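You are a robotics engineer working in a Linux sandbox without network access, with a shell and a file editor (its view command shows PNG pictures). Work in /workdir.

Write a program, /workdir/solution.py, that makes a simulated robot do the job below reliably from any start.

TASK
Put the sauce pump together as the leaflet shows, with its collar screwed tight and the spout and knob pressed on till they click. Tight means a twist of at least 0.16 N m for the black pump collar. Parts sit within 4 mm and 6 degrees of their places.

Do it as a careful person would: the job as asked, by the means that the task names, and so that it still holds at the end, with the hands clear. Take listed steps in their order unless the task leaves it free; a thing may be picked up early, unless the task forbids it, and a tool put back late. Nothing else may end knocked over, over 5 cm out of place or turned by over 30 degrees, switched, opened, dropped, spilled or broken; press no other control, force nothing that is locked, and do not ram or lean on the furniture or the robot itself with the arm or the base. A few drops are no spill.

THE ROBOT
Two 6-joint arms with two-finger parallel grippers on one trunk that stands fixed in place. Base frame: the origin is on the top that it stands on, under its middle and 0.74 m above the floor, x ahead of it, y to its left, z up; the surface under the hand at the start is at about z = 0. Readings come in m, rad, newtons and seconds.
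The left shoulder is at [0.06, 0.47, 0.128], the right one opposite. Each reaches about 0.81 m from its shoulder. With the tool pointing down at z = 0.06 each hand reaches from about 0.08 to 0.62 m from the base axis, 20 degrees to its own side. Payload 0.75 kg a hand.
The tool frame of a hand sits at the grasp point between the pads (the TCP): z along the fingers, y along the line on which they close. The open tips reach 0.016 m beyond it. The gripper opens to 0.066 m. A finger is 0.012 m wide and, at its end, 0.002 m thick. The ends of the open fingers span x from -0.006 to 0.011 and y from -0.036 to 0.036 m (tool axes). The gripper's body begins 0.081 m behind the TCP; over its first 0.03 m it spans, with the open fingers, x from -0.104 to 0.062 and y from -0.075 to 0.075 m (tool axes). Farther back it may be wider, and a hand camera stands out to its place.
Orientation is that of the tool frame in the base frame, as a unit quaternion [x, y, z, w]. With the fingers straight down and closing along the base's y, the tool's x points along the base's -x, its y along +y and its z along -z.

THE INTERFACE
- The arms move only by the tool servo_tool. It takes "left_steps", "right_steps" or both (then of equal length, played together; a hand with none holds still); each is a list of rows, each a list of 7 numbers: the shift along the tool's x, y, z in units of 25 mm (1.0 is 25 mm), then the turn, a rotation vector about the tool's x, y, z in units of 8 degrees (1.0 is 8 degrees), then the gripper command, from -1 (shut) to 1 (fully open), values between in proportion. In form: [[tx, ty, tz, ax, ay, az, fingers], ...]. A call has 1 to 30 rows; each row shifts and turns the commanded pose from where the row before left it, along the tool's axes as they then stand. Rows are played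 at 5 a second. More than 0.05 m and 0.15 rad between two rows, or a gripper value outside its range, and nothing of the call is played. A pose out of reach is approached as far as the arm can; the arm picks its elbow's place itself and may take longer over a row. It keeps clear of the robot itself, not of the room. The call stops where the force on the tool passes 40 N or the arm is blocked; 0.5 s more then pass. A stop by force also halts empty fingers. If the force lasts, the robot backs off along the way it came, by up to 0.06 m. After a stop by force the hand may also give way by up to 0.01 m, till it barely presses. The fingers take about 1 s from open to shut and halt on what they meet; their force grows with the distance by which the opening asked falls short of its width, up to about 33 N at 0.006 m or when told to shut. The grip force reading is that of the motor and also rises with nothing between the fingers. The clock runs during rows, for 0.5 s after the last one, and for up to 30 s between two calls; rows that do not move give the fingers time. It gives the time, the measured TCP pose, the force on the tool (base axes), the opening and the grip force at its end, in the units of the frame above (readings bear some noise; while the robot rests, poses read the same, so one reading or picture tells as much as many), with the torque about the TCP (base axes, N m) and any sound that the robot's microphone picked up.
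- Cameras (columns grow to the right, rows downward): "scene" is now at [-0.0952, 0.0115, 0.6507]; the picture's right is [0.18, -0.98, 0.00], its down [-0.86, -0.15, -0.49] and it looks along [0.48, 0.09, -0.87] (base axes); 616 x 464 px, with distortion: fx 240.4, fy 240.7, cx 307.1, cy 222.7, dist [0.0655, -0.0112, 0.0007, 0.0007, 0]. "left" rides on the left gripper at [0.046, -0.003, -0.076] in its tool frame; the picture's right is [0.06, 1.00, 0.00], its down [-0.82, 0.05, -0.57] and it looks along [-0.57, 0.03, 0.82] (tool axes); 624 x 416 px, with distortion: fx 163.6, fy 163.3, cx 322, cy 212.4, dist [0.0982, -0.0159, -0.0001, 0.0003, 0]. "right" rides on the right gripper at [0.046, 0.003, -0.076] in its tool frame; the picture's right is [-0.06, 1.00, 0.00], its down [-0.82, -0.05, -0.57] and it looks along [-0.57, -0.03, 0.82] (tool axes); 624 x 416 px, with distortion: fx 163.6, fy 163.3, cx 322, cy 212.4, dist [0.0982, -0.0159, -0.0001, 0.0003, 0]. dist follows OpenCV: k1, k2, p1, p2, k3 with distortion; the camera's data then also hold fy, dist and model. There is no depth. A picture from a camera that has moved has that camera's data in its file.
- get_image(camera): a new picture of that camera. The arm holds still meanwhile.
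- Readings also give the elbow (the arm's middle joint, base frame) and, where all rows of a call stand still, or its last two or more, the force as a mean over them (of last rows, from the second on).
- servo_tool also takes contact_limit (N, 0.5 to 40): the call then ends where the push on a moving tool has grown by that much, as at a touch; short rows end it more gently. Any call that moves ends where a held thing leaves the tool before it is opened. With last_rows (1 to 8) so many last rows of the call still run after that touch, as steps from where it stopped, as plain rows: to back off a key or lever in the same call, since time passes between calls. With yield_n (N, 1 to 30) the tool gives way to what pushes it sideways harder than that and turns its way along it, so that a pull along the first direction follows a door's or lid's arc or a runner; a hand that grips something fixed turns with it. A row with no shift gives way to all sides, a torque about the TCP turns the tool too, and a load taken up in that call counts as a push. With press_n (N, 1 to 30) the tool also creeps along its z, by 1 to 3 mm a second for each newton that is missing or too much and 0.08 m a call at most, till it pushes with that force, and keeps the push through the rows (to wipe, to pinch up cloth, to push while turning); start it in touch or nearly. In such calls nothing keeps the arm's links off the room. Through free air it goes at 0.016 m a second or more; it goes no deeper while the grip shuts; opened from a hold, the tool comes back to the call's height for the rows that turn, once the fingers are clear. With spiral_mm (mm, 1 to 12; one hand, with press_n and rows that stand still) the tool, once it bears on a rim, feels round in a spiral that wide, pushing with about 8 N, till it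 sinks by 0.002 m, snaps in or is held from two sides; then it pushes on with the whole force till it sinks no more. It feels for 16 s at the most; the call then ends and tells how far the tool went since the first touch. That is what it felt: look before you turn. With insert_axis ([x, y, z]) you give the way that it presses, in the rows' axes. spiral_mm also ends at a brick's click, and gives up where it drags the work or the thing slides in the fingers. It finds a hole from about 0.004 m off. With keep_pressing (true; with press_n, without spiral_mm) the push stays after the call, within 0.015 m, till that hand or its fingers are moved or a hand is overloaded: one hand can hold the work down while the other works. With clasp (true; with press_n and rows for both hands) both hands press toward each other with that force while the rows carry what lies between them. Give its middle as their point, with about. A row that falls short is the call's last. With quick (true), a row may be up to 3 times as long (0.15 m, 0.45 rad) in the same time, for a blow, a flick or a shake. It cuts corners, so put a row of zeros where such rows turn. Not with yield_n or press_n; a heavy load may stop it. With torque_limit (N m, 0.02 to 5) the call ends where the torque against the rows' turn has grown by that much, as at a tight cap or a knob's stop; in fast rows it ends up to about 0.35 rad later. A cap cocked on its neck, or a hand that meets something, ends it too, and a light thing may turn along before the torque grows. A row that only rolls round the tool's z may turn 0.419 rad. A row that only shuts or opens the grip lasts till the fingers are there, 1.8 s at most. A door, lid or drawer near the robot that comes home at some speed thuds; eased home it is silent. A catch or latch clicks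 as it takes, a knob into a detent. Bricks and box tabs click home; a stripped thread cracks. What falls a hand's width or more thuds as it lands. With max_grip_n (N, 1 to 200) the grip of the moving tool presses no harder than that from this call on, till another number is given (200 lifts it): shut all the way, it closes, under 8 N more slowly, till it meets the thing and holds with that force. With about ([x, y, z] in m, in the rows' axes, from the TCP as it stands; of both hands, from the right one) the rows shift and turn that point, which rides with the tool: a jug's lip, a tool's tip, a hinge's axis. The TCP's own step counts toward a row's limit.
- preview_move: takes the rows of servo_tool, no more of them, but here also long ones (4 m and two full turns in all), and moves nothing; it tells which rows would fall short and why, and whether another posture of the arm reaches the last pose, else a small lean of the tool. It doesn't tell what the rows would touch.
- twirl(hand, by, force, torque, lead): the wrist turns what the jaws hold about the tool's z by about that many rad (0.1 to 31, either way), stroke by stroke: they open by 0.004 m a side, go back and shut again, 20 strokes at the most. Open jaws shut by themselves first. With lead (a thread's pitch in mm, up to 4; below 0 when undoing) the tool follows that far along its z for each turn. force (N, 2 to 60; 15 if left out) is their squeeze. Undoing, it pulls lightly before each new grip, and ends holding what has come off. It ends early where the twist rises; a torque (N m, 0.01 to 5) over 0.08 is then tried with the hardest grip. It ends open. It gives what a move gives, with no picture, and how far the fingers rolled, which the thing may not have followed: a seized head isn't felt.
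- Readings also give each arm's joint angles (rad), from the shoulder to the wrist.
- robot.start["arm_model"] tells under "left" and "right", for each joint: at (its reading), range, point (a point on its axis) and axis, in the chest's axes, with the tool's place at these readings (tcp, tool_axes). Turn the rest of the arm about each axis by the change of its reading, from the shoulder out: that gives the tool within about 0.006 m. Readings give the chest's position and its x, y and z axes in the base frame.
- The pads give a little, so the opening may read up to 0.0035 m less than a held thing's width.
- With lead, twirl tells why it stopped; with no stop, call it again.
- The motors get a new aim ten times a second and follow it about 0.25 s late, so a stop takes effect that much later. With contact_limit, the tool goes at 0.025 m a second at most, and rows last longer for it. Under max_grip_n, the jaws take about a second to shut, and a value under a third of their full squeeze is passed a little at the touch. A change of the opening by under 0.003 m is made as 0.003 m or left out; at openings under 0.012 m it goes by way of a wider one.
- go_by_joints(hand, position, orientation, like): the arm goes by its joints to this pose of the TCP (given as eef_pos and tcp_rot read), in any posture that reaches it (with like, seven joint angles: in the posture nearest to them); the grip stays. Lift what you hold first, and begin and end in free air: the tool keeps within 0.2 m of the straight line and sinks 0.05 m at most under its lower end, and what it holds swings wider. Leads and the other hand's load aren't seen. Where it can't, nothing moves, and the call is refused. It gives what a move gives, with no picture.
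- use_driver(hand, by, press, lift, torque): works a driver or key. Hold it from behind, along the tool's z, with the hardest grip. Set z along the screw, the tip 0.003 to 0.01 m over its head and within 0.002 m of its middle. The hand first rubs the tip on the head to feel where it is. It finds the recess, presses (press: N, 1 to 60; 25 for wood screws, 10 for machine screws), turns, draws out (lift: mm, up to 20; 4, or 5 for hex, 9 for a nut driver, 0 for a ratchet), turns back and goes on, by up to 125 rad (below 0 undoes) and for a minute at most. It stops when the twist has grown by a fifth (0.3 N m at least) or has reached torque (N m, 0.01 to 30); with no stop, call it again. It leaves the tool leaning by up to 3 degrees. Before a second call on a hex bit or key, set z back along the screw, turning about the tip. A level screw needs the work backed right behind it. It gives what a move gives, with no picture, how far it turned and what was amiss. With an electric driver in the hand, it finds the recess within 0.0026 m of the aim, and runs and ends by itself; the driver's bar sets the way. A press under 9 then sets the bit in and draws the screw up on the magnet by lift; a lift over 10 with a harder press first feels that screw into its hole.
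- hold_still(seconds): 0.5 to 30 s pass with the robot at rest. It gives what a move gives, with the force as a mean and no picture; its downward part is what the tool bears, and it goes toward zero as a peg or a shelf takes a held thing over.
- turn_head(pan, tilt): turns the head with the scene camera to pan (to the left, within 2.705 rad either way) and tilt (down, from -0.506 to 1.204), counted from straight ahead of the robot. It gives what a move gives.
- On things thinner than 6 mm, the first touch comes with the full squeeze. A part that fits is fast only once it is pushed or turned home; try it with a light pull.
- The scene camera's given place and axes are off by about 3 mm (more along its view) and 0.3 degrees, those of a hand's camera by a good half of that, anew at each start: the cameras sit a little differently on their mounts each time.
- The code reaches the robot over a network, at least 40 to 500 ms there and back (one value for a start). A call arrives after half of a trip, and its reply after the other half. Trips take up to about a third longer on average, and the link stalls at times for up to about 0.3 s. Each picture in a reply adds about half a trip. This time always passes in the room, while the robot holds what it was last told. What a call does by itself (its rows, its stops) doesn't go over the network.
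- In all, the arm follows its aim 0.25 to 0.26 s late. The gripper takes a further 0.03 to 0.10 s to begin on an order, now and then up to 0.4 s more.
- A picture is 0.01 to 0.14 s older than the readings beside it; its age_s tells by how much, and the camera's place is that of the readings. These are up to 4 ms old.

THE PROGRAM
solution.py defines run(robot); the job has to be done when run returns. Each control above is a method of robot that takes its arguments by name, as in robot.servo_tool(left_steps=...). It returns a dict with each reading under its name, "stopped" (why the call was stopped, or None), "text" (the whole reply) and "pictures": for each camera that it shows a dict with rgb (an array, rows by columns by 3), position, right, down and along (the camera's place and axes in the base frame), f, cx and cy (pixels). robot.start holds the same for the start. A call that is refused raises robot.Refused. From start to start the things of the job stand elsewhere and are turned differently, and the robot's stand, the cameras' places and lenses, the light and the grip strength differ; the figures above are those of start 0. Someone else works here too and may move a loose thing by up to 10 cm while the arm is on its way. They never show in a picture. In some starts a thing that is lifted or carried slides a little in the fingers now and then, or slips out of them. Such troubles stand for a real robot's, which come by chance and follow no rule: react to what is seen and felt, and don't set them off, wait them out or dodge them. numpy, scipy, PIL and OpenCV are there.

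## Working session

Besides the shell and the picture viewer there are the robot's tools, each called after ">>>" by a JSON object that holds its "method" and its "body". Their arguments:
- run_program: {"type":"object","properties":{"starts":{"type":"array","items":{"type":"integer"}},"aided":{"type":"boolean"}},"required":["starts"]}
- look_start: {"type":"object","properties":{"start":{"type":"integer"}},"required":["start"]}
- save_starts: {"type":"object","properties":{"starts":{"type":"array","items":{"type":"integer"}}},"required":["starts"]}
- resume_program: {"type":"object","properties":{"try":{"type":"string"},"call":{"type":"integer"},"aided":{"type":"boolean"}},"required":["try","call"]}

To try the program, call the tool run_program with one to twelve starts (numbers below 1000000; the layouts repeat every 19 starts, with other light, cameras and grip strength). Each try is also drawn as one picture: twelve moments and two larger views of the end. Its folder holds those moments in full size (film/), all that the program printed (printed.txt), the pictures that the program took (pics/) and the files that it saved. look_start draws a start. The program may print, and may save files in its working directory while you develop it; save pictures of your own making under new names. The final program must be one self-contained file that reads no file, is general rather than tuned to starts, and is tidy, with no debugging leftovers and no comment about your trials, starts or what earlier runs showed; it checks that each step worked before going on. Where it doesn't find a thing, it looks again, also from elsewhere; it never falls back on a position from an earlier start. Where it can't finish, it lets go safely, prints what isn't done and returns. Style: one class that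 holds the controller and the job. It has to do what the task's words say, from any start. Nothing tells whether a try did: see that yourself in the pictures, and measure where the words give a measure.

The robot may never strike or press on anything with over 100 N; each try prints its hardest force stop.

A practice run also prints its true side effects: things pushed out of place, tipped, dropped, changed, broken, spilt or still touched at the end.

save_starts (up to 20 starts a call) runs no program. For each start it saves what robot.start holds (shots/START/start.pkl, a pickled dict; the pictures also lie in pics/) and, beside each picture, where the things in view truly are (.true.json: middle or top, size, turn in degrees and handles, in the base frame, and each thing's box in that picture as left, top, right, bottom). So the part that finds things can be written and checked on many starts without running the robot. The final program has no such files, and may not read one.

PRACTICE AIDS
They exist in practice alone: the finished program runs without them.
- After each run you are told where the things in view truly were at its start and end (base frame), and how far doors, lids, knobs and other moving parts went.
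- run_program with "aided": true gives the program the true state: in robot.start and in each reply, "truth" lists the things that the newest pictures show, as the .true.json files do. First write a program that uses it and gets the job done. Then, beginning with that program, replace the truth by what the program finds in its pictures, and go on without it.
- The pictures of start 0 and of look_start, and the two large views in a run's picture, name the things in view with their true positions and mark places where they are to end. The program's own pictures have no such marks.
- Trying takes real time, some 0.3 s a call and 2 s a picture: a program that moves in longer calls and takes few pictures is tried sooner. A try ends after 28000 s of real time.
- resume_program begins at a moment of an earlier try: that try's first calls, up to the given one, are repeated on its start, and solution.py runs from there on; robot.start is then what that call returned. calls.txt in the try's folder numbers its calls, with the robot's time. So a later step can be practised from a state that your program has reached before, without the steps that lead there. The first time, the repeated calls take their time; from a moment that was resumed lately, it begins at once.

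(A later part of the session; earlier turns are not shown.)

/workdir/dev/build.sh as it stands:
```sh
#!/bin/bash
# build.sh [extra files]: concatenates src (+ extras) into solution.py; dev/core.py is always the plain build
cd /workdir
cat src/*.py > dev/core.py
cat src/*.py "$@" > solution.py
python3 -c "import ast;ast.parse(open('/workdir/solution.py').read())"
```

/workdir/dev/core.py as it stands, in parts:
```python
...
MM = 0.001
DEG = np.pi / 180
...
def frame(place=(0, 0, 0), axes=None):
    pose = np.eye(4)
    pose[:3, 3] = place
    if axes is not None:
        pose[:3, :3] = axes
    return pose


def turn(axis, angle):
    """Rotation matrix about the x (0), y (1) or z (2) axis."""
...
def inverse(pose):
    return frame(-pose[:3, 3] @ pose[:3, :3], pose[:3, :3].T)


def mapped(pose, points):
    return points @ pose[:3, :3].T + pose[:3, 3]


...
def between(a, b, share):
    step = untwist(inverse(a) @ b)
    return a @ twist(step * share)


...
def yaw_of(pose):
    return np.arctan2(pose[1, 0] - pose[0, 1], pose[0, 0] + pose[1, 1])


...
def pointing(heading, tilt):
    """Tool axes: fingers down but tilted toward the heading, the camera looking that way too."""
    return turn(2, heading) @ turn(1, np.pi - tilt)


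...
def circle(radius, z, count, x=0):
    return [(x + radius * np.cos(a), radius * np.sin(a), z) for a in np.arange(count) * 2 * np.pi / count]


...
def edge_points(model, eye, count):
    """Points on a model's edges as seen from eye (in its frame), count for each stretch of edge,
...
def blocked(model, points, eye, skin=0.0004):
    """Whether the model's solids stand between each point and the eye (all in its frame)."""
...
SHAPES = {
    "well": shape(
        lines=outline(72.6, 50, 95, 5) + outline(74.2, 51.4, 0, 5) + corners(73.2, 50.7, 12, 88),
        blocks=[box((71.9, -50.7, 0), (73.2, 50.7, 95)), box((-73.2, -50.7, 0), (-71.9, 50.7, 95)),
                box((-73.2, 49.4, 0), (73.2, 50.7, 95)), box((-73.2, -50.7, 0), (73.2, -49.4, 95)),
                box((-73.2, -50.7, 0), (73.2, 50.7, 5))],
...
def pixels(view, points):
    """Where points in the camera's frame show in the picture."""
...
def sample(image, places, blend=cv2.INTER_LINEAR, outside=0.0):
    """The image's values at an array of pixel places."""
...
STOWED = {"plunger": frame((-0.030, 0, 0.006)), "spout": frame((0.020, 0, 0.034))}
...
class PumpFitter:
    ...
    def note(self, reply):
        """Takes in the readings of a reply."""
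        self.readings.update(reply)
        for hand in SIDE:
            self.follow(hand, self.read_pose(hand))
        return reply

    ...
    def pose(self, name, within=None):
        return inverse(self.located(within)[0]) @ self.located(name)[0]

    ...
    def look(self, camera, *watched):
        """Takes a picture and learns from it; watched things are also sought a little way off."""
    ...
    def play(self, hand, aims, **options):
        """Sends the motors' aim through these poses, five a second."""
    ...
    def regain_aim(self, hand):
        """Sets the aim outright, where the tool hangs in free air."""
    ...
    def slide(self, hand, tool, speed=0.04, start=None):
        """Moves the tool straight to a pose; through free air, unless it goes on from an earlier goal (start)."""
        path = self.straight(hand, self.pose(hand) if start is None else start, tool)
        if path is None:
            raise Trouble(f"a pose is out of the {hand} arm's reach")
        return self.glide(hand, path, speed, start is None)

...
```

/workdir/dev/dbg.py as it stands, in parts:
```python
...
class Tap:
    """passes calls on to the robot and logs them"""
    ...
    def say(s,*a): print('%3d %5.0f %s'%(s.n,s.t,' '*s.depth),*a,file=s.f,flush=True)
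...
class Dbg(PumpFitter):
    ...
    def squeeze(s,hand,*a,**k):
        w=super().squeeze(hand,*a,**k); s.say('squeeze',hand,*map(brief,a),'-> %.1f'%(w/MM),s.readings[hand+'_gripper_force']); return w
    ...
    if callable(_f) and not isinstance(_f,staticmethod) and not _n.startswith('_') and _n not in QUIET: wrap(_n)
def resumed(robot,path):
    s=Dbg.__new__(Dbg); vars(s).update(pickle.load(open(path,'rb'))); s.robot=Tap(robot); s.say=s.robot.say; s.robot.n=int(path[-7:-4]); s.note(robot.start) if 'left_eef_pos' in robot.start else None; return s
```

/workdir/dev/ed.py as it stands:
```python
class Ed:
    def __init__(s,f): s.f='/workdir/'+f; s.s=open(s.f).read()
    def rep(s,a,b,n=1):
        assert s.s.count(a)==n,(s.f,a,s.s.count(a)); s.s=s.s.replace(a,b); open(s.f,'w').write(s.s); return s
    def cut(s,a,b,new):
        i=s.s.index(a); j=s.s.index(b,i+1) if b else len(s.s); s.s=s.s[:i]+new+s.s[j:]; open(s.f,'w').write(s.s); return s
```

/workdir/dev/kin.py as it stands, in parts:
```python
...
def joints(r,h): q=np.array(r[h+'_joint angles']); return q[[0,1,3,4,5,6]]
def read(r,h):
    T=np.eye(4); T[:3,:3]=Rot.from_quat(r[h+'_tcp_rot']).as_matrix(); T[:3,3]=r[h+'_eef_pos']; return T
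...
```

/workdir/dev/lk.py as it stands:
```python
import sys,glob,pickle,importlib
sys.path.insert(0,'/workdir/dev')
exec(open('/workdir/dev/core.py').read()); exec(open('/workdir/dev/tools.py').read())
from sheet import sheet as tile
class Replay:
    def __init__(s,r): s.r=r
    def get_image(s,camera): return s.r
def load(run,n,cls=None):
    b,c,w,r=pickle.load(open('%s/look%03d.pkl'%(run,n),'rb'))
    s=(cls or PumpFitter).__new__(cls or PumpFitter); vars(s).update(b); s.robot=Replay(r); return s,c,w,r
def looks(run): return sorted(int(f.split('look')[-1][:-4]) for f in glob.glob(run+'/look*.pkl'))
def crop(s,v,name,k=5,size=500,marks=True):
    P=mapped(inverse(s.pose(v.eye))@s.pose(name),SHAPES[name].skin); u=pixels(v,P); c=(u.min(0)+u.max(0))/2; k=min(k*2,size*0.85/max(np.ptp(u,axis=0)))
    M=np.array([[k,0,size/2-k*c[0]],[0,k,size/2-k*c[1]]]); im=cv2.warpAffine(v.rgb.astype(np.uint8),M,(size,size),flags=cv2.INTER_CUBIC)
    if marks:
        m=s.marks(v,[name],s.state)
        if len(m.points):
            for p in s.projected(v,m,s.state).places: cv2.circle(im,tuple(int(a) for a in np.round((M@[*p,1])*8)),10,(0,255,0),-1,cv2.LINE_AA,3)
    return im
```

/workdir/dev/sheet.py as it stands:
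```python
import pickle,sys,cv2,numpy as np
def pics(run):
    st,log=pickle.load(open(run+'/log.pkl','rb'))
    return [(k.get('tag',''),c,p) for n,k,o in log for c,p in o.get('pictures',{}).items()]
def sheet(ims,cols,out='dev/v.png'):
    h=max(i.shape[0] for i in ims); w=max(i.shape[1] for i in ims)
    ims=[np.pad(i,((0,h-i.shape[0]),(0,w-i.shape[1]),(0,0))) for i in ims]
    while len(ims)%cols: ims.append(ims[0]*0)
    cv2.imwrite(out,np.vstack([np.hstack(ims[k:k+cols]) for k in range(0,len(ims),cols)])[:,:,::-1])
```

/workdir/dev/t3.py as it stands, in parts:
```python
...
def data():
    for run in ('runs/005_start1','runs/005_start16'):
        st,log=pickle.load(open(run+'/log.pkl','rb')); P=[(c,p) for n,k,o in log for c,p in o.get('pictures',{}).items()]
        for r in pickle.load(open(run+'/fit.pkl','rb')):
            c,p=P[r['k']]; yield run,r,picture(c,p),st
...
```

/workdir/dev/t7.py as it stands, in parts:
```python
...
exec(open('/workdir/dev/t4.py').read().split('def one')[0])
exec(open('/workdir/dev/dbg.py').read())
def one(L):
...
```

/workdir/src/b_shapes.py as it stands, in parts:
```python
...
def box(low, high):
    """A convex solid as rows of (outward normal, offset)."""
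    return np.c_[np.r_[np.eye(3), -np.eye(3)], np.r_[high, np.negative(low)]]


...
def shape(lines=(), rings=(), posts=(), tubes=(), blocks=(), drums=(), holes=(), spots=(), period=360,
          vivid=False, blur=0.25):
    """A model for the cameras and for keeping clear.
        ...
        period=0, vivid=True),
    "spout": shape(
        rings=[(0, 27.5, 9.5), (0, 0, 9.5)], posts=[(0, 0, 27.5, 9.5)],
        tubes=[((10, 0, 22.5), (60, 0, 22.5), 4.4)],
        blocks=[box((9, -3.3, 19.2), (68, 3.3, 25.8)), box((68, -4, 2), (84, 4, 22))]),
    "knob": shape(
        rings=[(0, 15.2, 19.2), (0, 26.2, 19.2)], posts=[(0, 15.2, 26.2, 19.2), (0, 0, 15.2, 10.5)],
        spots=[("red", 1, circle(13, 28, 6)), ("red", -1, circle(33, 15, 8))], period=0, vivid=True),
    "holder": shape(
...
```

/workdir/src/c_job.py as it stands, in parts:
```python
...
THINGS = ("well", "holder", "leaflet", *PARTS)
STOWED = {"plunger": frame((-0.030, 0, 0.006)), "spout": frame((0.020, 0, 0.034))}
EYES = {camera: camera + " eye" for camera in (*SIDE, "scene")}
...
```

>>> {"method": "run_program", "body": {"starts": [4,16], "aided": true}}

```text
start 4: the program ran to its end; ended at 216 s after 63 calls; force stops 0; side effects: none; picture: runs/012_start4/film.png
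truly, at the start (base frame, m): steel sauce well middle [0.158, -0.041, 0.048], turned 77.0 degrees; pump body middle [0.293, 0.139, 0.057], turned 66.0 degrees; pump lid middle [0.142, 0.186, 0.012], turned 110.0 degrees; pump plunger middle [0.361, -0.214, 0.078], turned -106.0 degrees; black pump collar middle [0.139, -0.315, 0.01], turned -157.0 degrees; pump spout middle [0.338, -0.298, 0.05], turned -106.0 degrees; red pump knob middle [0.292, -0.115, 0.014], turned -113.0 degrees; pump parts holder middle [0.353, -0.243, 0.026], turned -106.0 degrees; leaflet middle [0.534, 0.006, 0.133], turned -89.0 degrees
truly, at the end (base frame, m): steel sauce well middle [0.158, -0.041, 0.048], turned 77.0 degrees; pump body middle [0.293, 0.139, 0.057], turned 66.0 degrees; pump lid middle [0.142, 0.186, 0.012], turned 110.0 degrees; pump plunger middle [0.361, -0.214, 0.078], turned -106.0 degrees; black pump collar middle [0.139, -0.315, 0.01], turned -157.0 degrees; pump spout middle [0.338, -0.298, 0.05], turned -106.0 degrees; red pump knob middle [0.292, -0.115, 0.014], turned -113.0 degrees; pump parts holder middle [0.353, -0.243, 0.026], turned -106.0 degrees

start 16: the program ran to its end; ended at 201 s after 63 calls; force stops 0; side effects: none; picture: runs/012_start16/film.png
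truly, at the start (base frame, m): steel sauce well middle [0.266, -0.025, 0.048], turned -45.0 degrees; pump body middle [0.386, 0.163, 0.057], turned -35.0 degrees; pump lid middle [0.152, 0.198, 0.012], turned -81.0 degrees; pump plunger middle [0.361, -0.298, 0.078], turned -80.0 degrees; black pump collar middle [0.26, -0.184, 0.01], turned -35.0 degrees; pump spout middle [0.376, -0.384, 0.05], turned -80.0 degrees; red pump knob middle [0.348, -0.198, 0.014], turned -116.0 degrees; pump parts holder middle [0.366, -0.327, 0.026], turned -80.0 degrees; leaflet middle [0.575, -0.175, 0.133], turned -88.0 degrees
truly, at the end (base frame, m): steel sauce well middle [0.266, -0.025, 0.048], turned -45.0 degrees; pump body middle [0.386, 0.163, 0.057], turned -35.0 degrees; pump lid middle [0.152, 0.198, 0.012], turned -81.0 degrees; pump plunger middle [0.361, -0.298, 0.078], turned -80.0 degrees; black pump collar middle [0.26, -0.184, 0.01], turned -35.0 degrees; pump spout middle [0.376, -0.384, 0.05], turned -80.0 degrees; red pump knob middle [0.348, -0.198, 0.014], turned -116.0 degrees; pump parts holder middle [0.366, -0.327, 0.026], turned -80.0 degrees
```

```bash
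cd /workdir && cat > dev/u1.py <<'E'
exec(open('/workdir/dev/lk.py').read())
# side rectification: back-project each picture on to the spout's x-z plane, or its top plane
ims=[];data=[]
for run in ('runs/012_start4','runs/012_start16'):
    for n in looks(run)[6:]:
        s,c,w,r=load(run,n); v=s.look(c,*w); T=inverse(s.pose(v.eye))@s.pose('holder')@STOWED['spout']; eye=inverse(T)[:3,3]
        data.append((v,T))
        X,Z=np.meshgrid(np.arange(-15,95,0.25),np.arange(42,-18,-0.25))
        side=abs(eye[1])>0.6*abs(eye[2]-0.02) 
        P=np.stack([X,0*X,Z],-1) if side else np.stack([X,Z-12,0*X+21],-1)
        if not side and abs(eye[1])>0.03: continue
        im=sample(v.rgb,pixels(v,mapped(T,P*MM)),cv2.INTER_CUBIC).clip(0,255).astype(np.uint8).copy()
        for x in range(-10,95,10):
            for z in range(-10,42,10): cv2.circle(im,(int((x+15)*4),int((42-z-(0 if side else 2))*4)),1,(255,0,255),-1)
        cv2.putText(im,'%d %s %s'%(n,'side' if side else 'top',(eye/MM).round().astype(int)),(5,15),0,.5,(255,255,0),1); ims.append(im)
for v,T in data: v.maps={}
pickle.dump(data,open('dev/spout.pkl','wb'))
tile(ims[:28],4)
E
python3 dev/u1.py
```

```text
(no output)
```

View /workdir/dev/v.png

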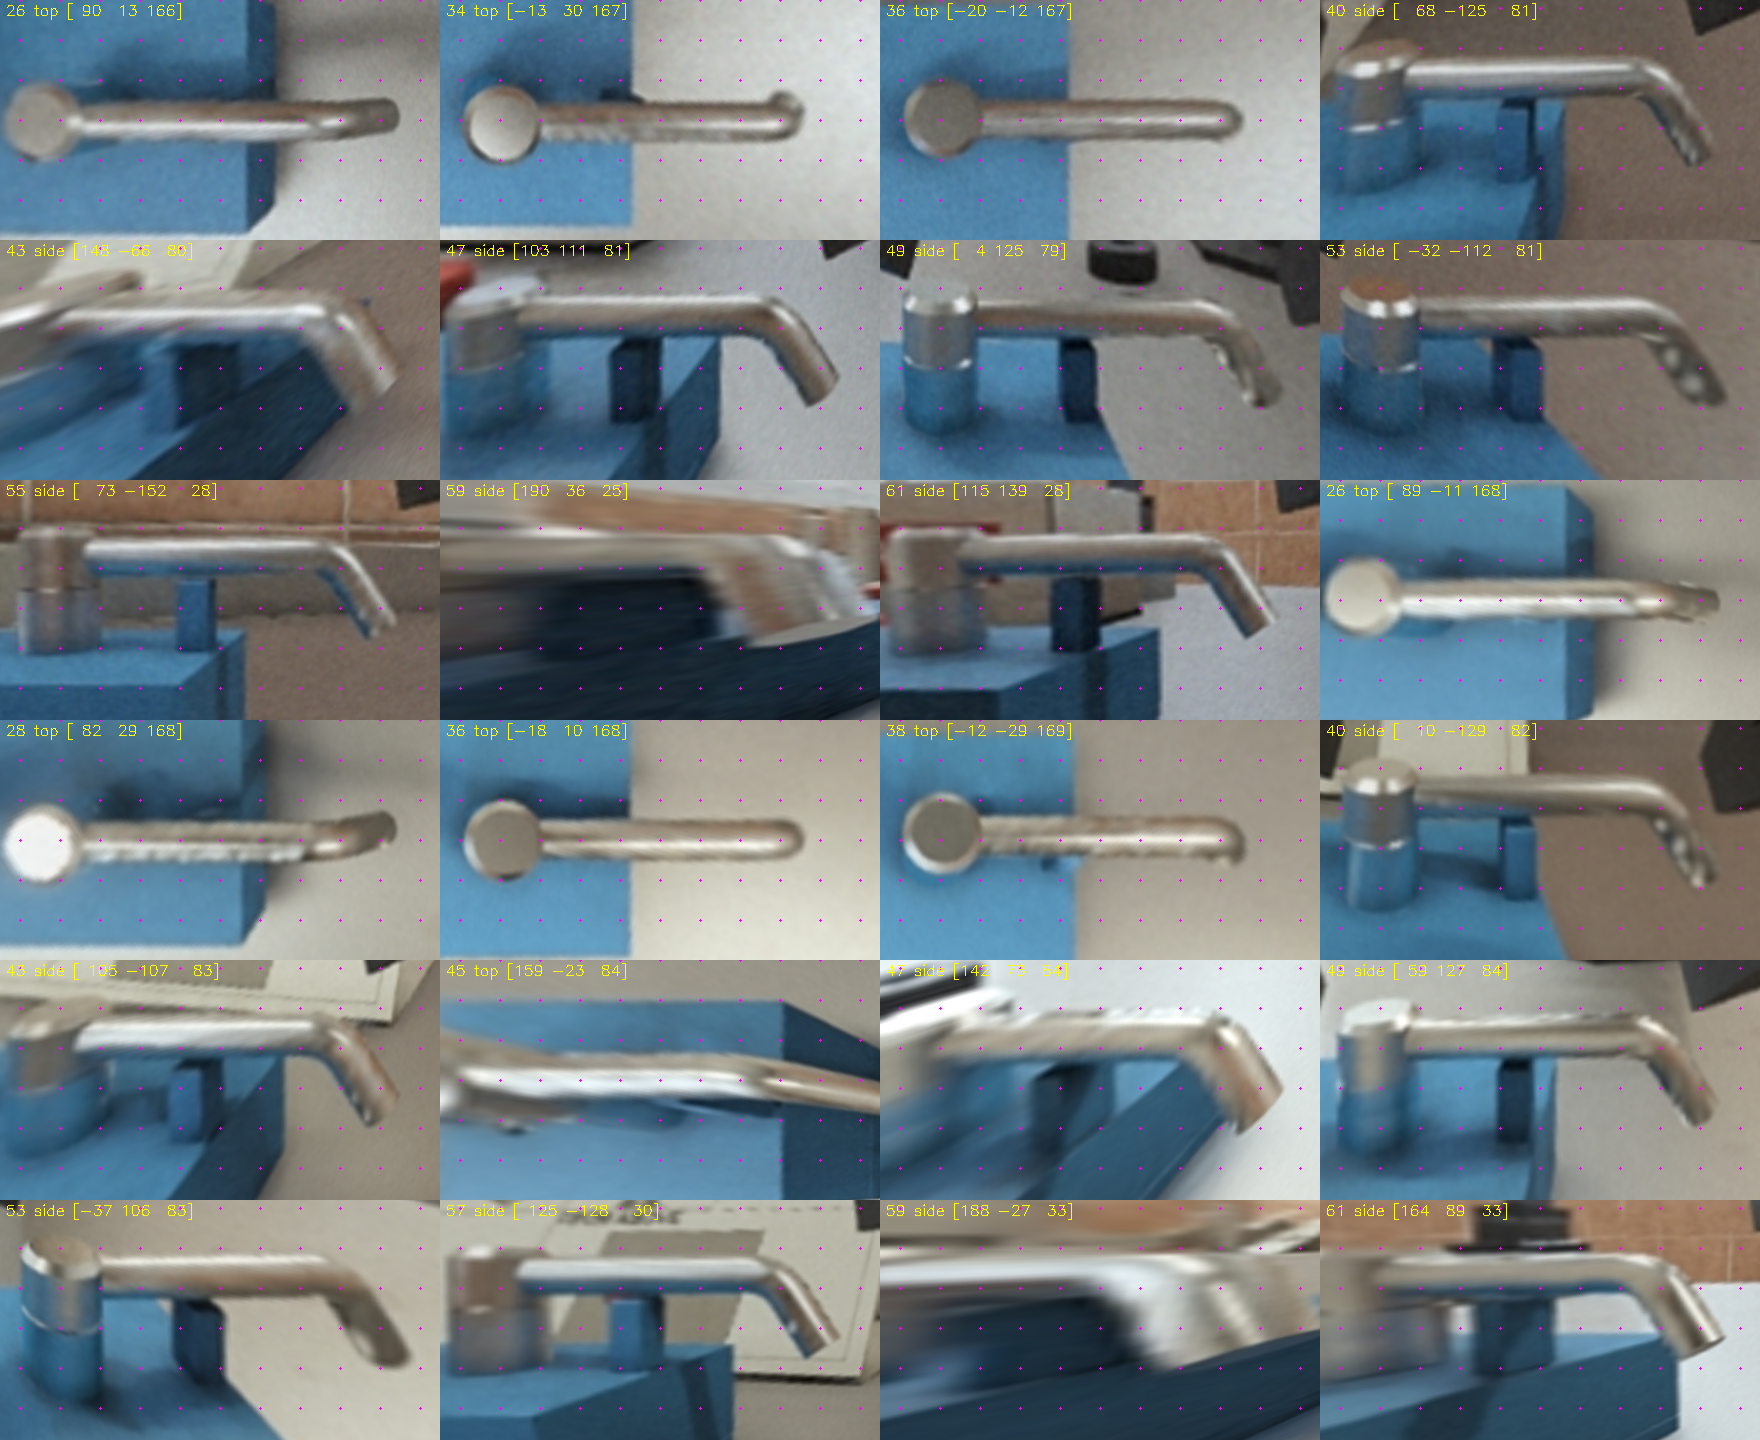

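```bash
cd /workdir && cat > dev/u2.py <<'E'
exec(open('/workdir/dev/lk.py').read())
from scipy.optimize import minimize
data=pickle.load(open('dev/spout.pkl','rb'))
solid=SHAPES['spout']
def score(rings=(),tubes=()):
    m=Bag(lines=np.zeros((0,2,3)),rings=np.reshape(rings,(-1,3))*MM,tubes=[(np.array(a)*MM,np.array(b)*MM,r*MM) for a,b,r in tubes]); t=0;N=0
    for v,T in data:
        eye=inverse(T)[:3,3]; p,st=edge_points(m,eye,10); ok=~blocked(solid,p,eye,0.0015)
        p,st=p[ok],st[ok]; u=pixels(v,mapped(T,p)); a=pixels(v,mapped(T,p+st))-u; n=a[:,::-1]*[1,-1]/(np.linalg.norm(a,axis=1,keepdims=True)+1e-9)
        key='g'
        if key not in v.maps:
            tones=cv2.GaussianBlur(v.tones,(0,0),0.5); v.maps[key]=[cv2.Sobel(tones,cv2.CV_32F,*o,scale=.125) for o in((1,0),(0,1))]
        if not len(u): continue
        gx,gy=(sample(g,u,cv2.INTER_CUBIC) for g in v.maps[key]); g=np.sqrt(((gx*n[:,:1]+gy*n[:,1:])**2).mean(1)); t+=(g/(g+8)).sum(); N+=len(g)
    return t/N
def opt(name,f,x0):
    best=min((minimize(lambda x:-f(x),np.array(x0)+d,method='Nelder-Mead',options=dict(xatol=.03,fatol=1e-4,initial_simplex=np.array(x0)+d+np.vstack([np.zeros(len(x0)),0.6*np.eye(len(x0))]))) for d in (0,.5,-.5)),key=lambda r:r.fun)
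    print(name,best.x.round(2),'%.3f from %.3f'%(-best.fun,f(x0)))
opt('top',lambda x:score(rings=[(0,x[0],x[1])]),[29.5,8])
opt('top2',lambda x:score(rings=[(0,x[0],x[1])]),[27.5,9.5])
opt('mid',lambda x:score(rings=[(0,x[0],x[1])]),[14.5,9.5])
opt('bot',lambda x:score(rings=[(0,x[0],x[1])]),[0,9.5])
opt('post lo',lambda x:score(tubes=[((x[1],0,1),(x[1],0,14),x[0])]),[9.5,0])
opt('post hi',lambda x:score(tubes=[((x[1],0,15),(x[1],0,28),x[0])]),[9.5,0])
opt('tube',lambda x:score(tubes=[((12,0,x[0]),(60,0,x[1]),x[2])]),[22.7,22.7,4.6])
opt('tip',lambda x:score(tubes=[((x[0],0,18.5),(x[1],0,5),x[2])]),[70,79,4.6])
opt('bend',lambda x:score(tubes=[((61,0,x[0]),(69,0,x[1]),4.6)]),[22.7,19.5])
E
python3 dev/u2.py
```

```text
top [29.92  7.47] 0.528 from 0.499
top2 [27.75  9.53] 0.552 from 0.547
mid [14.45  9.09] 0.404 from 0.398
bot [-0.16  9.45] 0.389 from 0.388
post lo [7.42 2.51] 0.484 from 0.439
post hi [ 9.3  -0.13] 0.499 from 0.493
tube [22.62 23.53  4.82] 0.589 from 0.571
tip [71.16 80.38  4.81] 0.644 from 0.605
bend [24.05 21.42] 0.562 from 0.506
```

```bash
cd /workdir && python3 - <<'E'
import sys; sys.path.insert(0,'dev')
from ed import Ed
Ed('src/b_shapes.py').cut('    "spout": shape(','    "knob": shape(','''    "spout": shape(
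        rings=[(0, 29.9, 7.5), (0, 27.7, 9.5), (0, 0, 9.5)], posts=[(0, 0, 27.7, 9.45)],
        tubes=[((10, 0, 22.4), (62, 0, 22.4), 4.8), ((71.5, 0, 17.3), (80.5, 0, 3.6), 4.8)],
        blocks=[box((9, -3.4, 19), (67, 3.4, 25.8)),
                np.r_[box((66, -3.4, 1), (84, 3.4, 24)), [(0.835, 0, 0.55, 72.6), (-0.835, 0, -0.55, -65.8)]]],
        drums=[(0, 27, 29.9, 7.5)]),
''')
Ed('src/c_job.py').rep('"spout": frame((0.020, 0, 0.034))','"spout": frame((0.020, 0, 0.034), turn(1, -DEG))')
Ed('dev/dbg.py').cut('def resumed(',None,'''def resumed(robot,path):
    s=Dbg.__new__(Dbg); d=pickle.load(open(path,'rb')); vars(s).update(d[0] if isinstance(d,tuple) else d); s.robot=Tap(robot); s.say=s.robot.say; s.robot.n=int(path[-7:-4]); return s
''')
E
cat > dev/x3.py <<'E'

def run(robot):
    s=resumed(robot,'/workdir/runs/011_start4/look205.pkl'); hand='right'
    s.look(hand,'collar'); s.regain_aim(hand)
    h=yaw_of(s.pose(hand)@frame(axes=turn(1,np.pi)))
    def tool(a): return frame(mapped(s.pose('collar'),np.array([0,0,0.019])),pointing(h+a,0))
    def rep(tag):
        r=s.note(s.robot.hold_still(seconds=0.6)); s.say(tag,'j6 %.1f'%(s.joints[hand][5]/DEG),'T',r[hand+'_torque'],'F',r[hand+'_contact_force'],[(t['name'][-4:],t['yaw']) for t in r['truth'] if t['name'][-4:] in('well','body','llar',' lid')], [t['centre'] for t in r['truth'] if t['name'][-4:]=='well'])
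    s.grips[hand]=0.056; s.slide(hand,tool(100*DEG)); s.slide(hand,tool(100*DEG)); s.slide(hand,tool(95*DEG)); rep('free'); s.squeeze(hand,0); rep('shut')
    A=s.aims[hand]
    for a in [20,40,50,55,60,63,66,69,72,75,78,81,84,87,90,93,96,100,104,108,104,100,96,93,90,87,84,81,78,75,72,66,60,50]:
        g=A@frame(axes=turn(2,a*DEG)); s.play(hand,[between(s.aims[hand],g,k/5) for k in range(1,6)]); rep('a %d'%a)
E
dev/build.sh dev/tools.py dev/dbg.py dev/x3.py
```

```text
(no output)
```

>>> {"method": "resume_program", "body": {"try": "runs/011_start4", "call": 205, "aided": true}}

```text
start 4: the program ran to its end; ended at 742 s after 77 calls; force stops 0; side effects: sp collar is still touched; picture: runs/013_start4/film.png
truly, at the start (base frame, m): steel sauce well middle [0.158, -0.041, 0.048], turned 77.0 degrees; pump body middle [0.293, 0.139, 0.057], turned 66.0 degrees; pump lid middle [0.142, 0.186, 0.012], turned 110.0 degrees; pump plunger middle [0.361, -0.214, 0.078], turned -106.0 degrees; black pump collar middle [0.139, -0.315, 0.01], turned -157.0 degrees; pump spout middle [0.338, -0.298, 0.05], turned -106.0 degrees; red pump knob middle [0.292, -0.115, 0.014], turned -113.0 degrees; pump parts holder middle [0.353, -0.243, 0.026], turned -106.0 degrees; leaflet middle [0.534, 0.006, 0.133], turned -89.0 degrees
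truly, at the end (base frame, m): steel sauce well middle [0.158, -0.041, 0.048], turned 77.0 degrees; pump body middle [0.16, -0.042, 0.07], turned -103.0 degrees; pump lid middle [0.159, -0.042, 0.1], turned -103.0 degrees; pump plunger middle [0.167, -0.011, 0.098], turned -73.0 degrees; black pump collar middle [0.167, -0.011, 0.123], turned 11.0 degrees; red pump knob middle [0.292, -0.115, 0.014], turned -113.0 degrees; pump parts holder middle [0.353, -0.243, 0.026], turned -106.0 degrees; leaflet middle [0.534, 0.006, 0.133], turned -89.0 degrees
```

```bash
cd /workdir && cut -c1-220 runs/013_start4/log.txt
```

```text
206     0  look right holder:0.87 leaflet:0.84 body:0.72 lid:0.83 plunger:0.75 collar:0.84 spout:0.82 knob:0.88 | err collar(0.5 1.0 0.4 0.0 1.5)
206     0     on body collar [-30.3 1.0 101.0 y-180 l0.6]
206     0  regain_aim right
209   620  glide right z 132.4 err [ 1.1 -1.3 -0.2] 0.2 F [1.6 9.7 0.4] w 56.0
210   622  glide right z 132.7 err [-0.2 -0.8  0.3] 0.3 F [ 1.2  2.2 -0.9] w 56.0
211   624  glide right z 132.9 err [-1.7  1.4  0.5] 0.6 F [-1.4 -4.  -1. ] w 56.0
212   625  free j6 38.9 T [-0.18, 0.11, -0.01] F [-0.2, -3.2, 0.8] [('well', 77.0), ('body', -105.0), (' lid', -103.0), ('llar', 46.0)] [[0.158, -0.041, 0.048]]
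213   628  squeeze right 0 -> 39.5 32.7
214   629  shut j6 38.9 T [0.35, 0.04, -0.03] F [-2.3, -8.5, 0.2] [('well', 77.0), ('body', -103.0), (' lid', -103.0), ('llar', 48.0)] [[0.158, -0.041, 0.048]]
216   633  a 20 j6 58.0 T [0.32, -0.12, 0.08] F [-2.2, -7.8, -0.5] [('well', 77.0), ('body', -104.0), (' lid', -103.0), ('llar', 29.0)] [[0.158, -0.041, 0.048]]
218   636  a 40 j6 78.3 T [-0.26, 0.01, 0.08] F [1.9, 2.2, 3.6] [('well', 77.0), ('body', -104.0), (' lid', -103.0), ('llar', 9.0)] [[0.158, -0.041, 0.048]]
220   640  a 50 j6 88.3 T [-0.18, 0.19, 0.06] F [1.8, 1.7, 2.5] [('well', 77.0), ('body', -105.0), (' lid', -103.0), ('llar', -1.0)] [[0.158, -0.041, 0.048]]
222   643  a 55 j6 92.7 T [-0.09, -0.01, 0.11] F [0.8, 1.3, 1.7] [('well', 77.0), ('body', -105.0), (' lid', -103.0), ('llar', -6.0)] [[0.158, -0.041, 0.048]]
224   646  a 60 j6 97.4 T [-0.19, -0.09, 0.19] F [0.5, -0.5, 2.8] [('well', 77.0), ('body', -105.0), (' lid', -103.0), ('llar', -10.0)] [[0.158, -0.041, 0.048]]
226   649  a 63 j6 100.3 T [-0.22, -0.06, 0.2] F [1.6, 1.5, 1.8] [('well', 77.0), ('body', -105.0), (' lid', -103.0), ('llar', -13.0)] [[0.158, -0.041, 0.048]]
228   653  a 66 j6 103.0 T [-0.18, -0.07, 0.25] F [1.4, 2.0, 2.4] [('well', 77.0), ('body', -105.0), (' lid', -103.0), ('llar', -16.0)] [[0.158, -0.041, 0.048]]
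230   656  a 69 j6 105.9 T [-0.22, -0.02, 0.29] F [1.2, 2.0, 2.7] [('well', 77.0), ('body', -105.0), (' lid', -103.0), ('llar', -19.0)] [[0.158, -0.041, 0.048]]
232   659  a 72 j6 108.7 T [-0.27, 0.01, 0.32] F [2.8, 3.6, 2.9] [('well', 77.0), ('body', -105.0), (' lid', -103.0), ('llar', -22.0)] [[0.158, -0.041, 0.048]]
234   663  a 75 j6 111.5 T [-0.25, -0.01, 0.36] F [2.2, 3.0, 2.8] [('well', 77.0), ('body', -105.0), (' lid', -103.0), ('llar', -24.0)] [[0.158, -0.041, 0.048]]
236   666  a 78 j6 114.9 T [-0.05, -0.08, 0.34] F [1.2, -2.5, 0.5] [('well', 77.0), ('body', -105.0), (' lid', -103.0), ('llar', -28.0)] [[0.158, -0.041, 0.048]]
238   669  a 81 j6 117.4 T [-0.31, -0.06, 0.37] F [1.4, 2.1, 3.1] [('well', 77.0), ('body', -105.0), (' lid', -103.0), ('llar', -30.0)] [[0.158, -0.041, 0.048]]
240   673  a 84 j6 118.8 T [-0.29, 0.03, 0.65] F [2.4, 3.5, 3.2] [('well', 77.0), ('body', -105.0), (' lid', -103.0), ('llar', -30.0)] [[0.158, -0.041, 0.048]]
242   676  a 87 j6 121.1 T [0.26, -0.09, 0.76] F [-0.8, -8.0, 0.3] [('well', 77.0), ('body', -105.0), (' lid', -103.0), ('llar', -30.0)] [[0.158, -0.041, 0.048]]
244   679  a 90 j6 123.9 T [0.29, -0.09, 0.8] F [-1.2, -7.4, -0.2] [('well', 77.0), ('body', -105.0), (' lid', -103.0), ('llar', -30.0)] [[0.158, -0.041, 0.048]]
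246   682  a 93 j6 127.3 T [0.14, -0.07, 0.73] F [-0.6, -3.7, 0.6] [('well', 77.0), ('body', -105.0), (' lid', -103.0), ('llar', -30.0)] [[0.158, -0.041, 0.048]]
248   686  a 96 j6 130.8 T [0.1, -0.11, 0.64] F [-0.5, -3.2, -0.5] [('well', 76.0), ('body', -105.0), (' lid', -103.0), ('llar', -31.0)] [[0.158, -0.041, 0.048]]
250   689  a 100 j6 136.7 T [-0.04, -0.1, 0.31] F [0.9, 5.3, 0.8] [('well', 76.0), ('body', -105.0), (' lid', -103.0), ('llar', -30.0)] [[0.158, -0.041, 0.048]]
252   692  a 104 j6 140.2 T [0.24, -0.08, 0.38] F [-0.4, -2.0, 0.0] [('well', 76.0), ('body', -105.0), (' lid', -103.0), ('llar', -31.0)] [[0.158, -0.041, 0.048]]
254   696  a 108 j6 143.3 T [0.21, -0.08, 0.57] F [-0.3, -0.4, 0.6] [('well', 76.0), ('body', -105.0), (' lid', -104.0), ('llar', -31.0)] [[0.158, -0.041, 0.048]]
256   699  a 104 j6 143.1 T [0.28, 0.19, 0.02] F [1.1, 1.7, 0.1] [('well', 76.0), ('body', -105.0), (' lid', -104.0), ('llar', -30.0)] [[0.158, -0.041, 0.048]]
258   702  a 100 j6 140.5 T [-0.36, 0.24, -0.18] F [1.4, 10.0, 3.5] [('well', 76.0), ('body', -103.0), (' lid', -104.0), ('llar', -29.0)] [[0.158, -0.041, 0.048]]
260   706  a 96 j6 136.7 T [-0.25, 0.14, -0.23] F [0.1, 6.6, 2.5] [('well', 76.0), ('body', -103.0), (' lid', -103.0), ('llar', -26.0)] [[0.158, -0.041, 0.048]]
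262   709  a 93 j6 134.0 T [-0.23, 0.08, -0.25] F [0.5, 7.2, 2.8] [('well', 76.0), ('body', -103.0), (' lid', -103.0), ('llar', -24.0)] [[0.158, -0.041, 0.048]]
264   712  a 90 j6 129.3 T [-0.15, 0.12, -0.06] F [0.4, 6.8, 2.6] [('well', 76.0), ('body', -103.0), (' lid', -103.0), ('llar', -22.0)] [[0.158, -0.041, 0.048]]
266   716  a 87 j6 127.0 T [-0.3, 0.08, -0.16] F [-0.6, 8.2, 2.2] [('well', 76.0), ('body', -103.0), (' lid', -103.0), ('llar', -22.0)] [[0.158, -0.041, 0.048]]
268   719  a 84 j6 124.4 T [0.28, -0.02, -0.24] F [-3.1, -1.7, 0.5] [('well', 76.0), ('body', -103.0), (' lid', -103.0), ('llar', -22.0)] [[0.158, -0.041, 0.048]]
270   722  a 81 j6 121.5 T [0.27, -0.03, -0.31] F [-1.7, 2.9, -0.1] [('well', 76.0), ('body', -103.0), (' lid', -103.0), ('llar', -20.0)] [[0.158, -0.041, 0.048]]
272   725  a 78 j6 118.7 T [0.34, -0.08, -0.26] F [-1.5, 0.0, 0.9] [('well', 76.0), ('body', -102.0), (' lid', -103.0), ('llar', -17.0)] [[0.158, -0.041, 0.048]]
274   729  a 75 j6 115.4 T [0.29, -0.02, -0.23] F [-1.9, 0.4, -0.2] [('well', 76.0), ('body', -102.0), (' lid', -103.0), ('llar', -14.0)] [[0.158, -0.041, 0.048]]
276   732  a 72 j6 112.3 T [-0.18, 0.02, -0.17] F [-1.9, 4.3, 1.1] [('well', 77.0), ('body', -102.0), (' lid', -103.0), ('llar', -11.0)] [[0.158, -0.041, 0.048]]
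278   735  a 66 j6 105.7 T [-0.23, 0.25, -0.12] F [-1.0, 5.9, 4.4] [('well', 77.0), ('body', -103.0), (' lid', -103.0), ('llar', -5.0)] [[0.158, -0.041, 0.048]]
280   739  a 60 j6 99.4 T [0.22, -0.08, -0.1] F [-2.8, -2.2, 0.5] [('well', 77.0), ('body', -103.0), (' lid', -103.0), ('llar', 2.0)] [[0.158, -0.041, 0.048]]
282   742  a 50 j6 89.8 T [-0.23, 0.18, -0.11] F [-2.5, 1.3, 4.5] [('well', 77.0), ('body', -103.0), (' lid', -103.0), ('llar', 11.0)] [[0.158, -0.041, 0.048]]
```

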